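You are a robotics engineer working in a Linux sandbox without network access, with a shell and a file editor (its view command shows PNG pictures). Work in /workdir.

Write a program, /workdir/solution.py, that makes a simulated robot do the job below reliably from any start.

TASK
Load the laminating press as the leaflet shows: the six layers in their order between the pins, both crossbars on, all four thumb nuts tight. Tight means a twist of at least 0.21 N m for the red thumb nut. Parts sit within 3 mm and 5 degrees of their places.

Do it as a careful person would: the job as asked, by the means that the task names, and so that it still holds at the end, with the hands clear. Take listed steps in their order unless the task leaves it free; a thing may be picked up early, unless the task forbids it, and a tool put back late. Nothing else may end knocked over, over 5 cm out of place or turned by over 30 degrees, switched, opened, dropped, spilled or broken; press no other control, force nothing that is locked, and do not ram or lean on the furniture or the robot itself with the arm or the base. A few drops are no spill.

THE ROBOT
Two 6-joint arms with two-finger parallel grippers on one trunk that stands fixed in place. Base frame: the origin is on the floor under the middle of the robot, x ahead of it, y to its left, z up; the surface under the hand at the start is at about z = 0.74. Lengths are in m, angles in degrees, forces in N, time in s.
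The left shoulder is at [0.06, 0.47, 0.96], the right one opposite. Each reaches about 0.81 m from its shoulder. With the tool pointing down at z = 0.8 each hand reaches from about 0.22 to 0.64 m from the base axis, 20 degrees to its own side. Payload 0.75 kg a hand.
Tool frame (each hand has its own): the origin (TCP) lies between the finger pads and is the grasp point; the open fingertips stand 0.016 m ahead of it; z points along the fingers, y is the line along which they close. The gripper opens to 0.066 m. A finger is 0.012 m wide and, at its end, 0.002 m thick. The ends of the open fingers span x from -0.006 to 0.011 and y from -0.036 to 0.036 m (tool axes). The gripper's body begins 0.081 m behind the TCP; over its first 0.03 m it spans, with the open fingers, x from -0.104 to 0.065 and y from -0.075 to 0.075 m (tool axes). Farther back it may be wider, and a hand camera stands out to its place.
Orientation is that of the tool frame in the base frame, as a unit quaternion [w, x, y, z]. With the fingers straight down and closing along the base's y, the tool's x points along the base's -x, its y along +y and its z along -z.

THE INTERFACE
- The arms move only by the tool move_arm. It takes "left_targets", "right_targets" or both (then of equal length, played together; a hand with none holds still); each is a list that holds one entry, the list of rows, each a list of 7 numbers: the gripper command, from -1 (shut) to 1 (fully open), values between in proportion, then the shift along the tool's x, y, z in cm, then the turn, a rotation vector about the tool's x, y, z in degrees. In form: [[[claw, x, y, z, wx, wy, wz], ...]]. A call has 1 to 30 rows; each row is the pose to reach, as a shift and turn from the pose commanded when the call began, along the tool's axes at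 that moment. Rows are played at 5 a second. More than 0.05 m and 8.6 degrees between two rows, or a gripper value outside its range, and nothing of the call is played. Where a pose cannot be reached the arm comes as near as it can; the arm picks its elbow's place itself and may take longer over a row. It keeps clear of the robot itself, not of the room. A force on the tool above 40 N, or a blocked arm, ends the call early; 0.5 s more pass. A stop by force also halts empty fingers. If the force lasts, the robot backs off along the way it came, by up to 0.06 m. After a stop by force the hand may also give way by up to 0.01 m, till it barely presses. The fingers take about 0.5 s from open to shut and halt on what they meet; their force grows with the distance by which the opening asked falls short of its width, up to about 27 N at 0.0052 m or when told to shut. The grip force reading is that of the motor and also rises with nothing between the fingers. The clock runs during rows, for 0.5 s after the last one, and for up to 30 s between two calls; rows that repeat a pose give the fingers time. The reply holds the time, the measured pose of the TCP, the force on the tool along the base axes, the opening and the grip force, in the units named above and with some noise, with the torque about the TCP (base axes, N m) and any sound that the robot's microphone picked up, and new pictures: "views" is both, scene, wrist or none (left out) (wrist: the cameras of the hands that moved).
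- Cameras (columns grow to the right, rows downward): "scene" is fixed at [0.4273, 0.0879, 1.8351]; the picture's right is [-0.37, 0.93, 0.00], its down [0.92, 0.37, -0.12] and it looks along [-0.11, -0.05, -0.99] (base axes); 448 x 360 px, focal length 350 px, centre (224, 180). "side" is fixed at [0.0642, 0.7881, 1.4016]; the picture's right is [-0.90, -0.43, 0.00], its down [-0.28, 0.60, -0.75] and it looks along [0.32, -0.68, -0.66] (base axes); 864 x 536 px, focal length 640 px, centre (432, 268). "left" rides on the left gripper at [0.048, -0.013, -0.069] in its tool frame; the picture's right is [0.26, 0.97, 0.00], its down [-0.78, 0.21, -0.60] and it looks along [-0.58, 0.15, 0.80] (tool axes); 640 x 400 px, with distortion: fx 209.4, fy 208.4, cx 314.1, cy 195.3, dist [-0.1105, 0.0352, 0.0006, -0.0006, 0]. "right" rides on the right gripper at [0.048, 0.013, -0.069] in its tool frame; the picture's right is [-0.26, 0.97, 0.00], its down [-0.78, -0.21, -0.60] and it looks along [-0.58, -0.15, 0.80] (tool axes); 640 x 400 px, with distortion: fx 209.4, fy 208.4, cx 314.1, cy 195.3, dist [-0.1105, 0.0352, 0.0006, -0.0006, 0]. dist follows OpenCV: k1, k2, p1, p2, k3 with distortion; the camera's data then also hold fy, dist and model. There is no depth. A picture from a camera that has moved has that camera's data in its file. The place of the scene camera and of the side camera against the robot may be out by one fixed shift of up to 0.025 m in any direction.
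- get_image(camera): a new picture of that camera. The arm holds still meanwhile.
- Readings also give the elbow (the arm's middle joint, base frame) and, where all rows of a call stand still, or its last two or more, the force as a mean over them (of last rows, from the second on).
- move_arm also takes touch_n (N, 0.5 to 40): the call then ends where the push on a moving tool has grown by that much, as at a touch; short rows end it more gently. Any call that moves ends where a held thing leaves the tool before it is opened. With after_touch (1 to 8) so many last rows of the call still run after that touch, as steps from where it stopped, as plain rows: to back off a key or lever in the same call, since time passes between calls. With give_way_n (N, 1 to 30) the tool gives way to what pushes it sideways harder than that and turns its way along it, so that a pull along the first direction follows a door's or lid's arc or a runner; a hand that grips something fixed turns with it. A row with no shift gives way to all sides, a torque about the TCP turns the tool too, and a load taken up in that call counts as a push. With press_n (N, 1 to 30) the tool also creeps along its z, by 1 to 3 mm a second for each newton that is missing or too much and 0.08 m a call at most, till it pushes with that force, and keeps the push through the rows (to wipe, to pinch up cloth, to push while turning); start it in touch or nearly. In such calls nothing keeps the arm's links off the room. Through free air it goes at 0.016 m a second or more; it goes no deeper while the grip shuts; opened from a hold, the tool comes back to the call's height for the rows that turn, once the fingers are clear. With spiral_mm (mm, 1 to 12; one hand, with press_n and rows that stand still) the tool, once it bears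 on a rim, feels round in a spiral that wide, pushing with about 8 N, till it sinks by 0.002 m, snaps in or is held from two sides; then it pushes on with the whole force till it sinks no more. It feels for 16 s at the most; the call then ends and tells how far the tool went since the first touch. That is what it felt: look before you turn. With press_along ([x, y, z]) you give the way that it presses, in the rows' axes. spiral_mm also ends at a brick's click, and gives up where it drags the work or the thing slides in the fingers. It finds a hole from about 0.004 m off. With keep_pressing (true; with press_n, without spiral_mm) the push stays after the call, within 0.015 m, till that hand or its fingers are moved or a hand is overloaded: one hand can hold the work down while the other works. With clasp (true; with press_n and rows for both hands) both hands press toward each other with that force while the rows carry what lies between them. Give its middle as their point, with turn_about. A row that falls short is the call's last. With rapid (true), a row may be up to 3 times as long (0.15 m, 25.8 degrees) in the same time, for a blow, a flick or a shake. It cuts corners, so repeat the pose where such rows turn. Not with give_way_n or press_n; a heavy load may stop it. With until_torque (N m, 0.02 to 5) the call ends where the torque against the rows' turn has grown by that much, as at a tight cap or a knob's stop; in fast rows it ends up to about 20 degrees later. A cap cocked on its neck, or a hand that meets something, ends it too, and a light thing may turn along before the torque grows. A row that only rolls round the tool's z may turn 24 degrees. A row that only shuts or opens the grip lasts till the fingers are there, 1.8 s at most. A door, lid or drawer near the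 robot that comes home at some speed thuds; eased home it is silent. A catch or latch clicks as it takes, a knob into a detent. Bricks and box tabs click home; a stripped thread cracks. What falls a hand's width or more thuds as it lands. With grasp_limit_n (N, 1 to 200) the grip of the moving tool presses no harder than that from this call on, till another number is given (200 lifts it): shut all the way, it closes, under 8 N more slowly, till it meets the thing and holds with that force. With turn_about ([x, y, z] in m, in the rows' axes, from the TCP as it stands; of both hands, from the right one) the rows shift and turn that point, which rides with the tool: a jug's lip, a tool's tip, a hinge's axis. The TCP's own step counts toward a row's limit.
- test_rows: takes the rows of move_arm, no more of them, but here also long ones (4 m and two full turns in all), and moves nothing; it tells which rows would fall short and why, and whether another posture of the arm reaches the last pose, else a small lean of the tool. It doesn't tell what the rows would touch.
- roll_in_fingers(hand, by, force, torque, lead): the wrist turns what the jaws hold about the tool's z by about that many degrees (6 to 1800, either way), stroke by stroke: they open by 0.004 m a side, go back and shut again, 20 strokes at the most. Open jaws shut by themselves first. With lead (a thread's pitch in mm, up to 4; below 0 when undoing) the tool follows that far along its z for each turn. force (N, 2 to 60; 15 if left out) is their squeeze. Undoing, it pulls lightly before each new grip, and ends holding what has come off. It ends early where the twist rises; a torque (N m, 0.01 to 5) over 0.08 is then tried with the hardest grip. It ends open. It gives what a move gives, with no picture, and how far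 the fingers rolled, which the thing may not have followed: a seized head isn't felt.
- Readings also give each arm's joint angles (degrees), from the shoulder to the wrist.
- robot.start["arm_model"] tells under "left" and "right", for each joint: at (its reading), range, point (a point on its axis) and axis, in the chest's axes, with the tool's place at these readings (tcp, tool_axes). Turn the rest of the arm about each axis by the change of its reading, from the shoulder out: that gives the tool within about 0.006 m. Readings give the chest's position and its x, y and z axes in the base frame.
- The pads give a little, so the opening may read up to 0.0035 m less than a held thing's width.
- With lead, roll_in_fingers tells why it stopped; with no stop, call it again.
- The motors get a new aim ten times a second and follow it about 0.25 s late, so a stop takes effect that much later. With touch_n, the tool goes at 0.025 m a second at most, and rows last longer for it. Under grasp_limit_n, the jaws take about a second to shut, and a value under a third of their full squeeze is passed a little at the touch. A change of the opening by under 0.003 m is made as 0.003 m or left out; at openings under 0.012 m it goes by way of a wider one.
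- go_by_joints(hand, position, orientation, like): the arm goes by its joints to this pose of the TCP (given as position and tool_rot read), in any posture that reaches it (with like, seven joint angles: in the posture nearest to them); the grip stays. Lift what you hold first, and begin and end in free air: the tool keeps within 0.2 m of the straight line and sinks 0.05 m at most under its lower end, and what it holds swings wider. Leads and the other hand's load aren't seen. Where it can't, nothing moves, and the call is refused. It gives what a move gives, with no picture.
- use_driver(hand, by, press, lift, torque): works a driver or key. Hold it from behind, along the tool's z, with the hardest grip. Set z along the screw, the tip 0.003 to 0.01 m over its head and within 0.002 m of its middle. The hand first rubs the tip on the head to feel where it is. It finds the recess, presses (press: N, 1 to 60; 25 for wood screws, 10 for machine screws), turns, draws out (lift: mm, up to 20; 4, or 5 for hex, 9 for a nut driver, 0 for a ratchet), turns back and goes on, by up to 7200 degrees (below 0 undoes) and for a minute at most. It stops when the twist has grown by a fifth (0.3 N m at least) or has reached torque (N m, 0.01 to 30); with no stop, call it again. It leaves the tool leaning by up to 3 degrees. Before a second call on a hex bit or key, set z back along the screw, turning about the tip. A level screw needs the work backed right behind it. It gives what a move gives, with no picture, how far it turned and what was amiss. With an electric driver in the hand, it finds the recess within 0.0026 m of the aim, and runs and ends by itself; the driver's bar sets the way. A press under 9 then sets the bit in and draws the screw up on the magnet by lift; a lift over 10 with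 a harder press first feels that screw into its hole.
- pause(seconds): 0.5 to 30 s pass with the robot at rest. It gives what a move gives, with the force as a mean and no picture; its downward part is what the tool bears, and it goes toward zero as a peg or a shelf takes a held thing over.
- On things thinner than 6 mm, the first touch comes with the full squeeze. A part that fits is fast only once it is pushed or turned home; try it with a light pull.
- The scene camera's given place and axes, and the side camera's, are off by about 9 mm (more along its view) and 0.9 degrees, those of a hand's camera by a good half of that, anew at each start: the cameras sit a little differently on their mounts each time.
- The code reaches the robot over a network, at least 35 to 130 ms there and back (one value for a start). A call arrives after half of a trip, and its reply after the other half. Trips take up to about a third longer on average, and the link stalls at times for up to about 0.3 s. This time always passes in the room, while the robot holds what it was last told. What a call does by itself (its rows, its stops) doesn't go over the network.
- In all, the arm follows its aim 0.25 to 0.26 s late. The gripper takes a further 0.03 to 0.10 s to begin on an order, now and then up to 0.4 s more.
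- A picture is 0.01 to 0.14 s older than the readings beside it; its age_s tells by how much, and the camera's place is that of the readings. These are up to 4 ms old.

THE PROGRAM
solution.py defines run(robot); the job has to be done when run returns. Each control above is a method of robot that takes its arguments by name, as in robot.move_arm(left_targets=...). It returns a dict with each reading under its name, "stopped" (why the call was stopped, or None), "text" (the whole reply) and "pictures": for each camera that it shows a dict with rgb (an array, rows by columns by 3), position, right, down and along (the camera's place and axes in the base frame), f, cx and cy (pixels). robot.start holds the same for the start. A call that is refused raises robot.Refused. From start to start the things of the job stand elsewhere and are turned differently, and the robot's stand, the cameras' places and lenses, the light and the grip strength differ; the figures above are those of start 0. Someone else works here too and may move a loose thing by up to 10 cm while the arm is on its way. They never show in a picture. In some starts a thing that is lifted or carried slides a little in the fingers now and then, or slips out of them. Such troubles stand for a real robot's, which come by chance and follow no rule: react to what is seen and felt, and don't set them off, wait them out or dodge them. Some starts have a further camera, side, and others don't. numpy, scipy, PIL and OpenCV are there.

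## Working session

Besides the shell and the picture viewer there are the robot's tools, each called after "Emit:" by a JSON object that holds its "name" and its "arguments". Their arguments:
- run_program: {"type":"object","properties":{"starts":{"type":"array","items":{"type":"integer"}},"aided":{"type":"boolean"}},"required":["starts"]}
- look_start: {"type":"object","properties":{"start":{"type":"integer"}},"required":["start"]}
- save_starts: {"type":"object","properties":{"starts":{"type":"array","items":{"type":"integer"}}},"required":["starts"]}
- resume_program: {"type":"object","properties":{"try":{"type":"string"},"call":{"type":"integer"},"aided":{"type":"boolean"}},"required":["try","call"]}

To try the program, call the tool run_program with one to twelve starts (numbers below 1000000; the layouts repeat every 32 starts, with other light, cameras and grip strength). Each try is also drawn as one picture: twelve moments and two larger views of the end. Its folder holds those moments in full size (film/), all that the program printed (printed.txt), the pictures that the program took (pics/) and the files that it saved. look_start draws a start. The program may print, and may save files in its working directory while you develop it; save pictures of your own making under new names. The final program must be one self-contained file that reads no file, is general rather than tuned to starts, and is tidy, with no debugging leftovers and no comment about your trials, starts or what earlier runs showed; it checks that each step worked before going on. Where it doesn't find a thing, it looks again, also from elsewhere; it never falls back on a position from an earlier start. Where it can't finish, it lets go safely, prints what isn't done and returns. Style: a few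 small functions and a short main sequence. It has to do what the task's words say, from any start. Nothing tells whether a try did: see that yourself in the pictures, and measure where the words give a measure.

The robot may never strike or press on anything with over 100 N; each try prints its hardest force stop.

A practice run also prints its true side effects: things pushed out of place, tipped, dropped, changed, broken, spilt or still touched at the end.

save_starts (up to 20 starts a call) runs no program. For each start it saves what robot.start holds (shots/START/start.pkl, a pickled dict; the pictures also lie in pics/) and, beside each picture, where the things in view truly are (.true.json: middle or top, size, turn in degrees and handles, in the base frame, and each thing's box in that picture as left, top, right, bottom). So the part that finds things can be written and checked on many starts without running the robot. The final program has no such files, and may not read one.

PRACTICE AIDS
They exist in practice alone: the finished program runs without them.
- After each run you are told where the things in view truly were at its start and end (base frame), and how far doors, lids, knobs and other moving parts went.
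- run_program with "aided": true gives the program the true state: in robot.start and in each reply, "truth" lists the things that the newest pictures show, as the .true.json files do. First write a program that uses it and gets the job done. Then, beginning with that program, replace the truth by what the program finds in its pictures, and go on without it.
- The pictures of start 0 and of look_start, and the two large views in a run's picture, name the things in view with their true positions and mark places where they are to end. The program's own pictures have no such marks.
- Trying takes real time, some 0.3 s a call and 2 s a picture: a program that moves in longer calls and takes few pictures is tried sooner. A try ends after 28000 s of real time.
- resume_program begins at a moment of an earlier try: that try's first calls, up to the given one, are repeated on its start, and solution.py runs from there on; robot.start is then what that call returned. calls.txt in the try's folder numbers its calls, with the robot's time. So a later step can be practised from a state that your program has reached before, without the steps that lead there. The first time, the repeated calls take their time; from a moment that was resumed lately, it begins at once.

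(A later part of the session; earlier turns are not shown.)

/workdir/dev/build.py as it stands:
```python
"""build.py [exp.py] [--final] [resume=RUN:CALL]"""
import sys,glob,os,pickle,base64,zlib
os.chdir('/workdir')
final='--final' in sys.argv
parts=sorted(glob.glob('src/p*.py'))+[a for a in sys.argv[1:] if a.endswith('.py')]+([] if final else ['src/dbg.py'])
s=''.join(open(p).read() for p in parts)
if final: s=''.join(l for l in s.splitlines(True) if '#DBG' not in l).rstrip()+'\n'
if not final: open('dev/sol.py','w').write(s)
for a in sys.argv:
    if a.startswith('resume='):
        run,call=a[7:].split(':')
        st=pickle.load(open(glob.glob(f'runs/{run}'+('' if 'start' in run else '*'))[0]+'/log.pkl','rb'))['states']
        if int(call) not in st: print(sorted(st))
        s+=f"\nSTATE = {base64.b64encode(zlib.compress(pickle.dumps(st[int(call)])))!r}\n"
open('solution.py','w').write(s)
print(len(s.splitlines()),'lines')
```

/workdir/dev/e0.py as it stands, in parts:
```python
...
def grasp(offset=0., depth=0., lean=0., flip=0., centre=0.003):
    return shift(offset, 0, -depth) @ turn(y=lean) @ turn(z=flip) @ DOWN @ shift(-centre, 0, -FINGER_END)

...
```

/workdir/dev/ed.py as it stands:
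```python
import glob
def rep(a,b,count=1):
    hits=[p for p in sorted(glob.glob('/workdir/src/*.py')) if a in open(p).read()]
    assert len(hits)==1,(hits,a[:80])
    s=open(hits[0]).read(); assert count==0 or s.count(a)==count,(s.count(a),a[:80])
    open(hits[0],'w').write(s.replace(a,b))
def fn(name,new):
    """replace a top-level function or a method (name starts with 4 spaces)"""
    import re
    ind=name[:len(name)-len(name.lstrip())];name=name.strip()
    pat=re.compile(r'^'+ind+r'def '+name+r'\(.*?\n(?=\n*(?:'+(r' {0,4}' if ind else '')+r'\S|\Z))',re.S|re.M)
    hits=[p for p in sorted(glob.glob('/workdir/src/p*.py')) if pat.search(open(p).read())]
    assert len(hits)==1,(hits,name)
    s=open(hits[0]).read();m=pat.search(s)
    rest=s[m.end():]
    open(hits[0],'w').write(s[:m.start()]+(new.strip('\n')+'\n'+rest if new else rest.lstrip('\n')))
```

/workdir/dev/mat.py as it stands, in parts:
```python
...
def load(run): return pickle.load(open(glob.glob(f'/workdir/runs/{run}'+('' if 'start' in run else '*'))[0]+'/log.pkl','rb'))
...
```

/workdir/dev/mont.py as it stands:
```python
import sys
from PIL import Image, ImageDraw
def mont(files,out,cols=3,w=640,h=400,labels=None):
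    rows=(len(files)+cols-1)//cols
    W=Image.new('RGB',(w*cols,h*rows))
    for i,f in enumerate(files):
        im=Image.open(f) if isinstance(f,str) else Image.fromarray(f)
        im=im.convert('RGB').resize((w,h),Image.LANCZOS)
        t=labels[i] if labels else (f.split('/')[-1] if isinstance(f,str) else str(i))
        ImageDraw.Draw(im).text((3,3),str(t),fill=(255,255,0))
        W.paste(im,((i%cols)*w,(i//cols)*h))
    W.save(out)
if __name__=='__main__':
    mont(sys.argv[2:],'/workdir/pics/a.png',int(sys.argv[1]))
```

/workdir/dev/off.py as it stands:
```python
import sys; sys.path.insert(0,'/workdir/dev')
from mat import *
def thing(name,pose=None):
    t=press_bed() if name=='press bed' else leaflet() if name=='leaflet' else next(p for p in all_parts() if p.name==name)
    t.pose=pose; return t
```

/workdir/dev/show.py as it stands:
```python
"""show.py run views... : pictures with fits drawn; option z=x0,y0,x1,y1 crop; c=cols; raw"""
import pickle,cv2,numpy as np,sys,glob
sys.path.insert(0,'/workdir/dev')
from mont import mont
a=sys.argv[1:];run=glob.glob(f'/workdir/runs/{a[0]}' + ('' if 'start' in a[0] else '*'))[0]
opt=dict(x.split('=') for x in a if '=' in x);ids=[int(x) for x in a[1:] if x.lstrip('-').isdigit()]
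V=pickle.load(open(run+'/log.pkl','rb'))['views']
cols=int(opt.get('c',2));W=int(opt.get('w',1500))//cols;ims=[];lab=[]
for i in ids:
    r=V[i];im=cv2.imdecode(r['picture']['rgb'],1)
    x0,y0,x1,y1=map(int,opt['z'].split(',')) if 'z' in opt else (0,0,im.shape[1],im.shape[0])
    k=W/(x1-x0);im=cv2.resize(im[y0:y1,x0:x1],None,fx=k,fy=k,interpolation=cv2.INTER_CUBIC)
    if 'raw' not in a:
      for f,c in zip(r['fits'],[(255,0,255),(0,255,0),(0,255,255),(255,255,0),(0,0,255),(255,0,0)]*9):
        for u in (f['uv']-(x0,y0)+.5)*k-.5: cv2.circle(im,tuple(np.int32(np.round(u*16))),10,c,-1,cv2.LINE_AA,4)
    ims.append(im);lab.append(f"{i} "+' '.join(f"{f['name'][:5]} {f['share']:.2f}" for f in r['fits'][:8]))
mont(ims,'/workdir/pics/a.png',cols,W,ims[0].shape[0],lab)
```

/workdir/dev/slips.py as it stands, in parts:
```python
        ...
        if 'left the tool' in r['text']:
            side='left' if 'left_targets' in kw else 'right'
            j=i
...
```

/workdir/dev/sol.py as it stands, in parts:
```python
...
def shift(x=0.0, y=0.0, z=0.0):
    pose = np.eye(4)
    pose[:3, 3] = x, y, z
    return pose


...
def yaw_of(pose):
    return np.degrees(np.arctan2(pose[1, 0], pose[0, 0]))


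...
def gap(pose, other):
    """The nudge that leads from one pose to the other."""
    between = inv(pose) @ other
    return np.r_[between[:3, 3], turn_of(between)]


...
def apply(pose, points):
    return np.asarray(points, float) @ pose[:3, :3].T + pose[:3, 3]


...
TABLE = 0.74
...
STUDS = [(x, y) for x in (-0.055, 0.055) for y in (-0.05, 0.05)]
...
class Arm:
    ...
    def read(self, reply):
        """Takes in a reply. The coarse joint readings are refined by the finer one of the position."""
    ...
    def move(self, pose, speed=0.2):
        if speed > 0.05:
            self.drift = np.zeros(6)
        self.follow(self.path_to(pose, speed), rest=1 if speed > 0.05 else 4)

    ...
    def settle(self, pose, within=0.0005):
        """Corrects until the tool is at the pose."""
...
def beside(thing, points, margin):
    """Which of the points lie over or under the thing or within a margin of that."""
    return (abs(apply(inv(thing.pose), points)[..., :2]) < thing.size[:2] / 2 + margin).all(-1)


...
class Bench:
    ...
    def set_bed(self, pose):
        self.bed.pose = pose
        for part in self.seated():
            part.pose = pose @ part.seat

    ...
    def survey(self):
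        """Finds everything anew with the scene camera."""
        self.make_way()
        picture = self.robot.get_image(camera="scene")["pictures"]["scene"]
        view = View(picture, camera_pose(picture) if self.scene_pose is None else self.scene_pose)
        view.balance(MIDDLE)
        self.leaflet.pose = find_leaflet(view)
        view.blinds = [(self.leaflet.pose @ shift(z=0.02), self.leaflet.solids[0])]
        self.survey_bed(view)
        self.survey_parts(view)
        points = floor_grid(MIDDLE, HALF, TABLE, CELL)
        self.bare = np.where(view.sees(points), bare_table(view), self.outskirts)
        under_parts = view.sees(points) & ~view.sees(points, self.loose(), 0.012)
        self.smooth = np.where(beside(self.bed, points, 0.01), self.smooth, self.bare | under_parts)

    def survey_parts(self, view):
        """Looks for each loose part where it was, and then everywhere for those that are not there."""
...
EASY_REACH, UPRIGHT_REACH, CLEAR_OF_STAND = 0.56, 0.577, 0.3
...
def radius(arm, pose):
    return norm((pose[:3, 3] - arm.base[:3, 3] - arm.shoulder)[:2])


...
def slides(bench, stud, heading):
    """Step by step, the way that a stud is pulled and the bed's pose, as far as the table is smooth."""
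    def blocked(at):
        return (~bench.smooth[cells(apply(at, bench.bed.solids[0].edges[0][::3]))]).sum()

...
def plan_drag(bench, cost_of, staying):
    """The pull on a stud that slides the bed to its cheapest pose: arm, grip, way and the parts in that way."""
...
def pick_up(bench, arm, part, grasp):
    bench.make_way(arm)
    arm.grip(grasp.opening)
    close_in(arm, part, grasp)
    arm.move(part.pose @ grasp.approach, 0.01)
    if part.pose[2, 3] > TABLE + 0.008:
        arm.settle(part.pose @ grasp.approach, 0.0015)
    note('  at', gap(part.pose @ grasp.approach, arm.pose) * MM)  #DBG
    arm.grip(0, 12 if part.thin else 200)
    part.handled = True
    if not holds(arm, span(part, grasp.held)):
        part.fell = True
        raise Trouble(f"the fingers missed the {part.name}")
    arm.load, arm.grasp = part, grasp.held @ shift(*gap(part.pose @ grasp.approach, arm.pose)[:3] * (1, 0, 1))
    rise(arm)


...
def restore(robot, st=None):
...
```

View /workdir/pics/a.png

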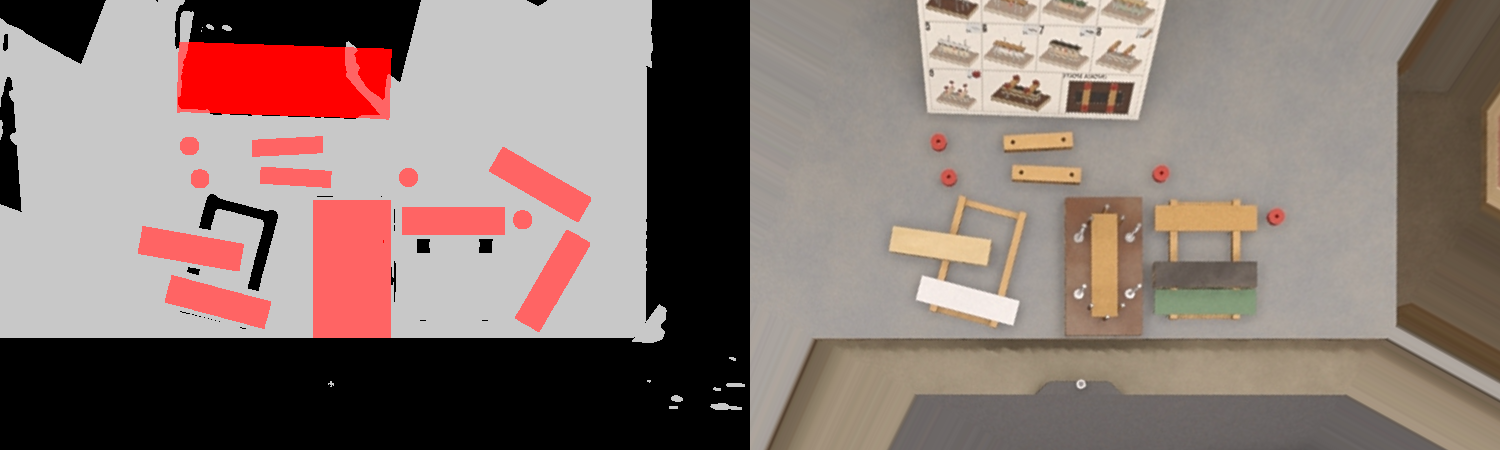

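```bash
cd /workdir && grep -v candidate runs/040_start13/trace.txt | sed -n '/^12[0-9] /,/^2[0-9][0-9] /p' | cut -c1-200 | head -24; python3 - <<'EOF'
import pickle
L=pickle.load(open('/workdir/runs/040_start13/log.pkl','rb'))['log']
for i in range(156,171):
    n,kw,r=L[i];print(i+1,n,r.get('right_position'),r.get('right_wrist_force'),r.get('right_opening'))
EOF
python3 dev/show.py 040_start13 48 49 c=2; grep -n -i "force" runs/038_start5011/calls.txt | head -5; head -3 runs/038_start5011/calls.txt | cut -c1-200
```

```text
122 v37:   watch [0.39 0.0492 0.0844 -0.19 -0.19 -0.0604] 0.981 0.0494
124 v38:   watch [0.01 0.0067 -0.0638 -0.26 -0.0001 -0.0002] 0.993 0.0494
124 v38:   bed [-0.0126 0.0151 -0.97 0.21 0.0548 0.034] 0.921
126 v39:   watch [0.41 -0.0247 -0.0882 -0.35 0.087 -0.0312] 0.987 0.0494
126 v39:   bed [0.023 -0.74 -0.0663 0.071 0.0324 -0.0956] 0.812
127 v39:   entered [0.13 -0.22 -0.0801 -0.0617 0.0669 -0.0733]
128 v39:   wiggled [0.36 0.96 4.53 -0.12 0.17 -0.0619]
129 v40:   watch [-0.15 -0.0177 0.0272 -0.39 -1.09 -0.057] 0.978 0.0494
129 v40:   depth 10.9
130 v40:   low [-0.59 -0.61 -3.62 -0.0699 0.0198 -0.0038]
135 v41:   bed [0.0446 0.77 -0.18 0.0637 -0.055 0.0386] 0.841
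135 v41: SEATED green backing strip [0.50 -0.65 -0.70 0.10 -0.0604 0.18] 0.955 0.927 [([0.408, -0.023, 0.776], -94.0, 0)]
137 v42: TROUBLE the plywood core is not where it was
141 v43: scene bed <0.4146 -0.0308 0.7716 y85.9 t0.0> 0.341 0.877
141 v43: scene plywood core <0.2520 -0.0140 0.7690 y87.0 t0.0> 0.777
152 v48: FALLEN plywood core <0.2520 -0.0140 0.7690 y87.0 t0.0> 0.906 <0.2512 -0.0093 0.7539 y88.2 t2.9> [0.0001 -0.0511 1.00] [([0.244, -0.001, 0.747], 88.0, 0)]
152 v48: PLAN plywood core right 0.504 0.566 3 <0.0030 -0.0014 0.0007 y180.0 t12.0> None
157 v49:   near [0.48 -0.54 0.0646 2.08 -0.0336 -0.0985] 1 [([0.244, -0.001, 0.747], 88.0, 0)]
168 v49:   at [-1.49 -1.57 -7.22 0.24 -0.68 0.57]
169 v49:   TEXT move_arm stops so far: 1, the hardest at 40 N | stopped in row 1 (right hand): the force on the tool passed its limit at 40 N (the readings are from after the stop); the commanded pose
170 v49:   TEXT move_arm stops so far: 1, the hardest at 40 N
171 v49:   TEXT move_arm stops so far: 1, the hardest at 40 N
172 v50:   watch [0.50 -0.17 0.56 -0.46 1.01 0.14] 0.82 0.0505
173 v50:   TEXT move_arm stops so far: 1, the hardest at 40 N
157 get_image None None None
158 move_arm [0.2499, 0.0005, 0.7612] [-5.3, -12.8, 11.0] 0.0657
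159 move_arm [0.25, 0.0006, 0.7613] [-2.8, -7.7, 12.2] 0.0657
160 move_arm [0.25, 0.0006, 0.7613] [-1.2, -10.5, 14.1] 0.0657
161 move_arm [0.2501, 0.0007, 0.7613] [0.7, -5.6, 16.6] 0.0657
162 move_arm [0.2503, 0.0007, 0.7613] [-1.1, -7.7, 17.2] 0.0654
163 move_arm [0.2503, 0.0007, 0.7612] [3.3, -2.0, 18.2] 0.0654
164 move_arm [0.2504, 0.0007, 0.7614] [5.4, 0.8, 22.2] 0.0654
165 move_arm [0.2505, 0.0008, 0.7615] [3.9, -0.1, 23.6] 0.0652
166 move_arm [0.2502, 0.0009, 0.7616] [-2.0, -13.8, 18.6] 0.0657
167 move_arm [0.2503, 0.0008, 0.7616] [-0.2, -9.8, 22.2] 0.0657
168 move_arm [0.2504, 0.0008, 0.7615] [4.6, 0.3, 25.3] 0.0652
169 move_arm [0.253, 0.0006, 0.76] [-1.2, -0.4, 5.8] 0.0508
170 move_arm [0.2513, 0.005, 0.7758] [2.5, 5.6, -6.1] 0.0505
171 move_arm [0.2577, 0.0011, 0.9111] [-0.9, -1.1, -6.5] 0.0505
1 6.8 s move_arm
2 8.0 s move_arm
3 8.8 s go_by_joints
```

View /workdir/pics/a.png

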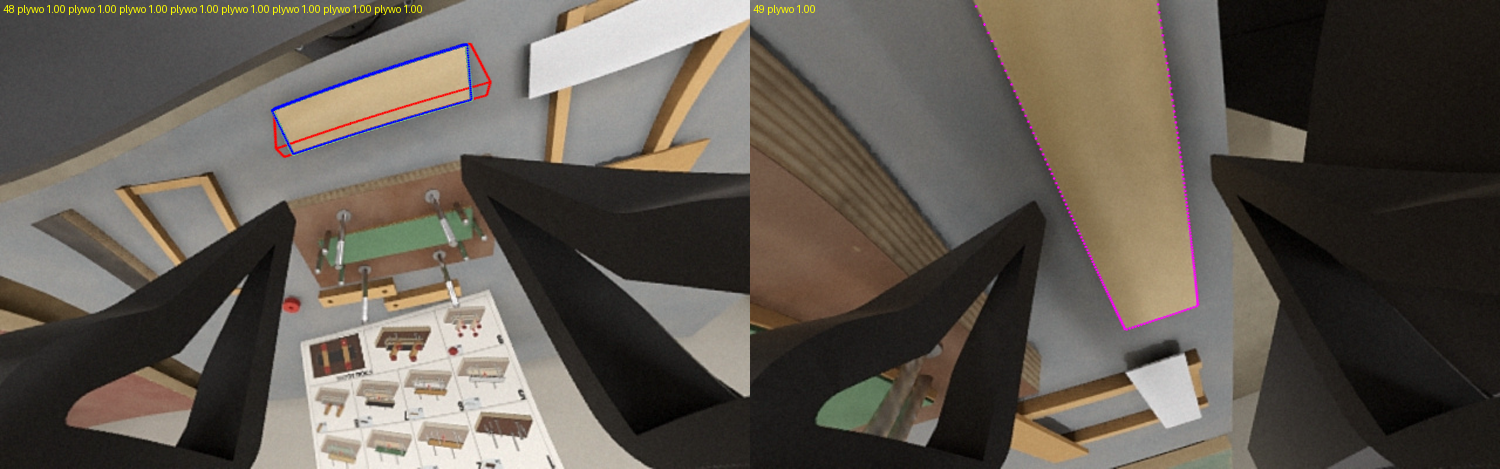

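```bash
cd /workdir && cat > /tmp/e.py <<'EOF'
import sys; sys.path.insert(0,'/workdir/dev')
from ed import *
rep('''    arm.move(part.pose @ grasp.approach, 0.01)
    if part.pose[2, 3] > TABLE + 0.008:
        arm.settle(part.pose @ grasp.approach, 0.0015)
''','''    tool = part.pose @ grasp.approach
    arm.move(tool, 0.01)
    if part.pose[2, 3] > TABLE + 0.008 and arm.pose[2, 3] < tool[2, 3] + 0.005:  # else a finger stands on something
        arm.settle(tool, 0.0015)
''')
rep('''shift(*gap(part.pose @ grasp.approach, arm.pose)[:3] * (1, 0, 1))''','''shift(*gap(tool, arm.pose)[:3] * (1, 0, 1))''')
rep('''        self.smooth = np.where(beside(self.bed, points, 0.01), self.smooth, self.bare | under_parts)
''','''        smooth = np.where(beside(self.bed, points, 0.01), self.smooth, self.bare | under_parts)
        self.smooth = cv2.morphologyEx(np.uint8(smooth), cv2.MORPH_CLOSE, np.ones((3, 3))) > 0
''')
rep('''bench.bed.solids[0].edges[0][::3]))''','''bench.bed.solids[0].edges[0][::3] * (0.95, 0.92, 1)))''')
EOF
python3 /tmp/e.py && python3 dev/build.py && cat > dev/t.py <<'EOF'
import sys; sys.path.insert(0,'/workdir/dev')
from off import *
import sol
L=load('040_start1')
for st in (210,250):
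    b=restore(None,L['states'][st]);arm=b.arms[1];seat=shift(z=.007)
    def cost_of(pose):
        for_both = sum(max(EASY_REACH, radius(each, pose)) for each in b.arms) / 2
        return max(EASY_REACH, radius(arm, pose @ seat)) + for_both
    for k in range(12):
        if radius(arm,b.bed.pose)<UPRIGHT_REACH: break
        plan=plan_drag(b,cost_of,())
        if plan is None: print('none');break
        a,tool,way,parts=plan
        if parts:
            p=parts.pop();print('aside',p.name);p.pose=shift(.5,-.6,.75);continue
        stud=min(STUDS,key=lambda s:norm((apply(b.bed.pose,(*s,0))-tool[:3,3])[:2]))
        b.set_bed([p for w,p in slides(b,stud,np.degrees(np.arctan2(way[1],way[0]))) if norm(w)<norm(way)+1e-4][-1])
        print(st,a.side,way.round(3),b.bed.pose[:2,3].round(3),round(yaw_of(b.bed.pose),1),round(radius(arm,b.bed.pose),3))
import re,glob
z=[]
for f in glob.glob('runs/040_start*/log.pkl'):
    LL=pickle.load(open(f,'rb'))['log'];T=open(f.replace('log.pkl','trace.txt')).read()
    for m in re.finditer(r'^(\d+) v\d+:   near .*\n(\d+) v\d+:   at \[(\S+) (\S+) (\S+)',T,re.M):
        i,j=int(m[1]),int(m[2]);side='left' if 'left_targets' in LL[i][1] else 'right'
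        z.append((round(1000*(LL[i][2][side+'_position'][2]-LL[j-1][2][side+'_position'][2])-float(m[5]),1),j-i,float(m[5])))
print(len(z),sorted(z)[-12:])
EOF
python3 dev/t.py
```

```text
1737 lines
210 right [-0.008 -0.008  0.   ] [0.402 0.037] 0.4 0.611
none
250 right [-0.008 -0.008  0.   ] [0.402 0.037] 0.4 0.611
none
199 [(2.8, 2, 0.87), (3.5, 6, 0.98), (3.6, 2, 1.31), (3.7, 2, -2.0), (3.8, 1, -3.82), (3.8, 1, -3.78), (6.5, 11, -6.27), (6.7, 1, -6.72), (6.9, 11, -7.22), (7.3, 1, -7.33), (7.7, 1, -7.71), (7.9, 1, -7.89)]
```

```bash
cd /workdir && ls && ls dev src && diff -r src dev/src_040
```

```text
dev
pics
runs
shots
solution.py
src
start0
truth.txt
dev:
a1.py
a10.py
a11.py
a2.py
a3.py
a4.py
a5.py
a5.txt
a6.py
a7.py
a8.py
a9.py
b1.py
b2.py
b3.py
b4.py
b5.py
b6.py
b7.py
b8.py
b9.py
base.py
build.py
c5003.py
col.py
drop.py
drop2.py
e0.py
e1.py
e2.py
e20.py
e21.py
e22.py
e3.py
e4.py
e5.py
e6.py
e7.py
e8.py
ed.py
ent.py
fake.py
ff.py
ff1.py
final_038.py
geo.py
lint.py
mat.py
mkdrop.sh
mont.py
moved.py
off.py
plot.py
scn.py
show.py
slips.py
sol.py
src_026
src_028b
src_037
src_038
src_039
src_040
sv.py
t.py
t2.py
tr.sh
turns.py
vis.py

src:
dbg.py
p1_geometry.py
p2_vision.py
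p3_arm.py
p4_bench.py
p5_plans.py
p6_handling.py
p7_nuts.py
p9_main.py
diff -r src/p4_bench.py dev/src_040/p4_bench.py
108,109c108
<         smooth = np.where(beside(self.bed, points, 0.01), self.smooth, self.bare | under_parts)
<         self.smooth = cv2.morphologyEx(np.uint8(smooth), cv2.MORPH_CLOSE, np.ones((3, 3))) > 0
---
>         self.smooth = np.where(beside(self.bed, points, 0.01), self.smooth, self.bare | under_parts)
diff -r src/p5_plans.py dev/src_040/p5_plans.py
177c177
<         return (~bench.smooth[cells(apply(at, bench.bed.solids[0].edges[0][::3] * (0.95, 0.92, 1)))]).sum()
---
>         return (~bench.smooth[cells(apply(at, bench.bed.solids[0].edges[0][::3]))]).sum()
diff -r src/p6_handling.py dev/src_040/p6_handling.py
281,284c281,283
<     tool = part.pose @ grasp.approach
<     arm.move(tool, 0.01)
<     if part.pose[2, 3] > TABLE + 0.008 and arm.pose[2, 3] < tool[2, 3] + 0.005:  # else a finger stands on something
<         arm.settle(tool, 0.0015)
---
>     arm.move(part.pose @ grasp.approach, 0.01)
>     if part.pose[2, 3] > TABLE + 0.008:
>         arm.settle(part.pose @ grasp.approach, 0.0015)
291c290
<     arm.load, arm.grasp = part, grasp.held @ shift(*gap(tool, arm.pose)[:3] * (1, 0, 1))
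---
>     arm.load, arm.grasp = part, grasp.held @ shift(*gap(part.pose @ grasp.approach, arm.pose)[:3] * (1, 0, 1))
```

```bash
cd /workdir && cat src/p5_plans.py && cat dev/t.py
```

```text
# ---------------------------------------------------------------- planning grasps

def loft(*sections):
    """Points that fill the body through rectangles (z, x from, x to, y from, y to), given in mm."""
    sections = np.array(sections, float)
    spaced = lambda a, b: np.linspace(a, b, 2 + int(np.max(abs(b - a)) / 9))
    return np.array([(x, y, z) for a, b in zip(sections, sections[1:]) for z, x0, x1, y0, y1 in spaced(a, b)
                     for x in spaced(x0, x1) for y in spaced(y0, y1)]) / 1000


Grasp = namedtuple("Grasp", "cost approach held opening")
ALL_LEANS, LOADING_LEANS = range(-180, 180, 6), range(-12, 31, 6)  # with others the camera would not see the bed
EASY_REACH, UPRIGHT_REACH, CLEAR_OF_STAND = 0.56, 0.577, 0.3
STAND_EDGE = np.array([0.174, np.inf, 0.825])  # the robot keeps its hands out of what lies behind and below this
BED_GYRATION = 0.1015  # about a stud; it sets how the bed swings round when that stud is pulled
FINGER = loft((16, -3, 9, 0, 2), (-14, -13, 15, 3, 17), (-50, -28, 28, 6, 27), (-76, -20, 20, 6, 28))
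BODY = np.vstack([loft((-76, -20, 20, -76, 76), (-100, -28, 28, -76, 76)),
                  loft((-73, 45, 58, -28, 28), (-84, 20, 64, -28, 28)),
                  loft((-97, -102, -95, -24, 24), (-120, -116, -30, -24, 24)),
                  loft((-135, -35, 35, -35, 35), (-170, -35, 35, -35, 35))])


def crowding(arm, tool, opening, heights):
    """The cost of what the fingers brush when the hand comes straight down to that pose; infinite if it cannot."""
    if not (arm.reaches(tool) and arm.reaches(raised(tool))):
        return np.inf
    finger = FINGER + (0, opening / 2, 0)
    hand = finger, finger * (1, -1, 1), BODY
    if (apply(arm.forward(arm.joints_for(tool)), np.vstack(hand)) < STAND_EDGE + arm.berth).all(1).any():
        return np.inf
    *fingers, body = (apply(tool, points) for points in hand)
    depths = [(heights[cells(points)] - points[:, 2]).max() for points in fingers]
    if max(depths) > 0.007 or (body[:, 2] - np.maximum(heights[cells(body)], REST_TOP)).min() < 0.004:
        return np.inf
    return sum(2 + 200 * depth for depth in depths if depth > 0)


def span(thing, grasp):
    """The thing's width between the fingers."""
    return thing.size[2 if abs(grasp[2, 1]) > 0.7 else 1]


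def grip_ways(thing, leans):
    """The face to come from, the offset from the middle, four angles of the hand, and the fingers' spare room."""
    askew, slacks = (0, -5, 5, -12, 12, -24, 24), (0.014, 0.008)
    if thing.round:
        return itertools.product([0], [0], range(0, 360, 15), leans, [0], [0], slacks)
    faces = [face for face in (0, 90, -90) if (thing.pose @ turn(x=face))[2, 2] > 0.35]
    offsets = np.linspace(-0.42, 0.42, 21) * thing.size[0]
    leans = [lean for lean in leans if abs(lean) <= (18 if thing.thin else 54)]
    skews = askew[:3] if thing.thin and tilt_of(thing.pose) < 10 else askew
    return itertools.product(faces, offsets, (0, 180), leans, skews, [0] if thing.is_layer else askew, slacks)


def grip_cost(way):
    face, offset, _, lean, skew, swivel, slack = way
    return (abs(face) / 20 + abs(offset) / 0.016 + (offset / 0.04) ** 2 + abs(lean) / 12 - lean / 100
            + abs(skew) / 4 + abs(swivel) / 5 + 1.5 * (slack < 0.01))


def grasps(thing, leans):
    """Grasps of a thing, in its frame, the cheapest first. Closing fingers square a thing that they meet askew."""
    for way in sorted(grip_ways(thing, leans), key=grip_cost):
        face, offset, yaw, lean, skew, swivel, slack = way
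        width, height = thing.size[[2, 1] if face else [1, 2]]
        depth = min(height + 0.004, 0.01, max(height, thing.pose[2, 3] - TABLE) + 0.002)
        pinch = shift(offset, 0, -thing.size[2] / 2) @ turn(x=face) @ shift(z=height / 2 - depth + 0.004)
        deeper = thing.is_layer * width / 2 * np.sin(np.radians(abs(skew)))
        tool = turn(z=yaw) @ turn(y=lean) @ DOWN @ shift(-0.003, 0, 0.004 + deeper - FINGER_END)
        approach = pinch @ turn(x=skew) @ turn(z=swivel) @ tool
        yield Grasp(grip_cost(way), approach, pinch @ tool, width + slack + abs(swivel) / 1500)


def alike(thing, pose):
    """The poses that cannot be told from this one."""
    return [pose @ turn(z=yaw) for yaw in range(0, 360, 20 if thing.round else 180)]


def plan_grasp(bench, arm, thing, goal, leans):
    """The cheapest grasp that has room both where the thing lies and at its goal, or None."""
    heights, best = height_map(bench.all_but(thing)), (np.inf, None)
    with_leeway = cv2.dilate(heights, np.ones((3, 3)))
    for grasp in grasps(thing, leans):
        if grasp.cost >= best[0]:
            break
        tool = thing.pose @ grasp.approach
        cost = grasp.cost + crowding(arm, tool, grasp.opening + 0.002, heights) + abs(arm.joints_for(tool)[5]) / 500
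        if cost < best[0] and plan_goal(arm, thing, grasp.held, goal, with_leeway) is not None:
            best = cost, grasp
    return best[1]


def tipping(thing, grasp):
    """How a held thing must be tipped on its support for the hand to lean by no more than 45 degrees."""
    axis, excess = np.cross(grasp[:3, 2], (0, 0, -1)), np.degrees(np.arccos(min(1, -grasp[2, 2]))) - 45
    tip = turn(*axis / (norm(axis) + 1e-9) * max(0, excess))
    return shift(z=-thing.size[2] - apply(tip, thing.surface)[:, 2].min()) @ tip


def plan_goal(arm, thing, grasp, goal, heights, centre=None):
    """Of the goal's like poses that have room the one from which the camera sees most of the bed, or None."""
    def cost(pose):
        tool = pose @ grasp
        return abs(arm.joints_for(tool)[5]) / 5000 + (0 if centre is None else norm((tool @ arm.mount - centre)[:2, 3]))

    tip = tipping(thing, grasp)
    poses = [pose @ tip for pose in alike(thing, goal) if arm.reaches(pose @ tip @ grasp)]
    return next((pose for pose in sorted(poses, key=cost)
                 if crowding(arm, shift(z=0.003) @ pose @ grasp, span(thing, grasp) + 0.01, heights) < np.inf), None)


def radius(arm, pose):
    return norm((pose[:3, 3] - arm.base[:3, 3] - arm.shoulder)[:2])


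def nearest_arm(bench, pose):
    return min(bench.arms, key=lambda arm: radius(arm, pose))


def parking_place(bench, arm, part):
    """A pose on bare table within easy reach, near the part and away from the bed; else where it lay."""
    points = floor_grid(MIDDLE, HALF, TABLE + part.size[2], CELL)
    reach, from_bed, from_part = (norm((points - at)[..., :2], axis=-1) for at in
                                  (arm.shoulder + arm.base[:3, 3], bench.bed.pose[:3, 3], part.pose[:3, 3]))
    awkward = (reach < 0.27) | (reach > 0.55) | (points[..., 0] < CLEAR_OF_STAND)
    cost = from_part + 3 * np.maximum(0, 0.35 - from_bed) + 9 * awkward
    taken = ~bench.bare | (height_map(bench.all_but(part)) > TABLE)
    places = []
    for yaw in range(0, 180, 30):
        costs = cost + 9 * (correlate(taken, footprint(part, yaw, CELL, 0.022) < 0) > 0.5)
        at = np.unravel_index(costs.argmin(), costs.shape)
        places.append((costs[at], shift(*points[at]) @ turn(z=yaw)))
    cost, pose = min(places, key=lambda place: place[0])
    return pose if cost < 9 else part.home


def plan_slide(bench, arm, part):
    """A pose to press the shut fingers on a part, and the way to draw it into the open."""
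    def cost(way):
        pose = shift(*way) @ part.pose
        around = cells(apply(pose, part.face * (1 + 0.04 / part.size)))
        cramped = np.mean((heights[around] > TABLE) | ~bench.smooth[around])
        return cramped + radius(arm, pose) + 5 * max(0, CLEAR_OF_STAND - pose[0, 3])

    heights = height_map(bench.all_but(part))
    way = min((0.03 * turn(z=heading)[:3, 0] for heading in range(0, 360, 15)), key=cost)
    for lean, yaw in itertools.product((0, 15, 30, 45), (0, 180, 90, -90)):
        tool = part.pose @ turn(z=yaw) @ turn(y=lean) @ DOWN @ shift(-0.003, 0, -FINGER_END)
        if crowding(arm, tool, 0, heights) == 0 and arm.reaches(shift(*way) @ tool):
            return tool, way
    raise Trouble(f"the {part.name} cannot be gripped")


def stud_grip(bench, stud, heading, heights):
    """An arm and a tool pose to pull a stud that way, as low down as there is room."""
    for height, side in itertools.product((0.03, 0.05, 0.077), (90, -90)):
        tips = shift(*apply(bench.bed.pose, (*stud, height))) @ turn(z=heading + side) @ DOWN
        arm, tool = nearest_arm(bench, tips), tips @ shift(-0.002, 0, -FINGER_END)
        if not crowding(arm, tool, 0.046, heights):
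            return arm, tool
    return None, None


def in_the_way(bench, pose):
    """The loose parts that the bed would touch at that pose, or that it would leave no room to be gripped."""
    def room(part, at):
        middle = bench.bed.solids[0].distance(apply(inv(at), part.pose[:3, 3]))
        return min(bench.bed.distance(part, at) - 0.01, middle - part.size[1] / 2 - 0.03)

    return [part for part in bench.loose() if norm((part.pose - pose)[:2, 3]) < 0.27
            and room(part, pose) < min(0, room(part, bench.bed.pose) - 0.002)]


def slides(bench, stud, heading):
    """Step by step, the way that a stud is pulled and the bed's pose, as far as the table is smooth."""
    def blocked(at):
        return (~bench.smooth[cells(apply(at, bench.bed.solids[0].edges[0][::3] * (0.95, 0.92, 1)))]).sum()

    pose, step = bench.bed.pose, 0.006 * turn(z=heading)[:3, 0]
    for count in range(1, 15):
        swing = np.degrees(np.cross(pose[:3, :2] @ stud, step)[2] / BED_GYRATION ** 2)
        pose = shift(*step) @ pose @ shift(*stud) @ turn(z=swing) @ inv(shift(*stud))
        if blocked(pose) > blocked(bench.bed.pose) + 2:
            return
        yield step * count, pose


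def plan_drag(bench, cost_of, staying):
    """The pull on a stud that slides the bed to its cheapest pose: arm, grip, way and the parts in that way."""
    bed, heights, best = bench.bed, height_map(bench.all_but()), (np.inf, None)
    for stud, heading in itertools.product(STUDS, range(0, 360, 15)):
        (arm, tool), parts = stud_grip(bench, stud, heading, heights), set()
        for way, pose in slides(bench, stud, heading) if arm else ():
            parts = parts | set(in_the_way(bench, pose))
            if parts & set(staying) or radius(arm, shift(*way) @ tool) > UPRIGHT_REACH:
                break
            gain = cost_of(bed.pose) - cost_of(pose) - 0.15 * norm(way) - 0.0003 * abs(gap(bed.pose, pose)[5])
            if gain > 0.003 and 0.025 * len(parts) - gain < best[0]:
                best = 0.025 * len(parts) - gain, (arm, tool, way, parts)
    return best[1]


import sys; sys.path.insert(0,'/workdir/dev')
from off import *
import sol
L=load('040_start1')
for st in (210,250):
    b=restore(None,L['states'][st]);arm=b.arms[1];seat=shift(z=.007)
    def cost_of(pose):
        for_both = sum(max(EASY_REACH, radius(each, pose)) for each in b.arms) / 2
        return max(EASY_REACH, radius(arm, pose @ seat)) + for_both
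    for k in range(12):
        if radius(arm,b.bed.pose)<UPRIGHT_REACH: break
        plan=plan_drag(b,cost_of,())
        if plan is None: print('none');break
        a,tool,way,parts=plan
        if parts:
            p=parts.pop();print('aside',p.name);p.pose=shift(.5,-.6,.75);continue
        stud=min(STUDS,key=lambda s:norm((apply(b.bed.pose,(*s,0))-tool[:3,3])[:2]))
        b.set_bed([p for w,p in slides(b,stud,np.degrees(np.arctan2(way[1],way[0]))) if norm(w)<norm(way)+1e-4][-1])
        print(st,a.side,way.round(3),b.bed.pose[:2,3].round(3),round(yaw_of(b.bed.pose),1),round(radius(arm,b.bed.pose),3))
import re,glob
z=[]
for f in glob.glob('runs/040_start*/log.pkl'):
    LL=pickle.load(open(f,'rb'))['log'];T=open(f.replace('log.pkl','trace.txt')).read()
    for m in re.finditer(r'^(\d+) v\d+:   near .*\n(\d+) v\d+:   at \[(\S+) (\S+) (\S+)',T,re.M):
        i,j=int(m[1]),int(m[2]);side='left' if 'left_targets' in LL[i][1] else 'right'
        z.append((round(1000*(LL[i][2][side+'_position'][2]-LL[j-1][2][side+'_position'][2])-float(m[5]),1),j-i,float(m[5])))
print(len(z),sorted(z)[-12:])
```

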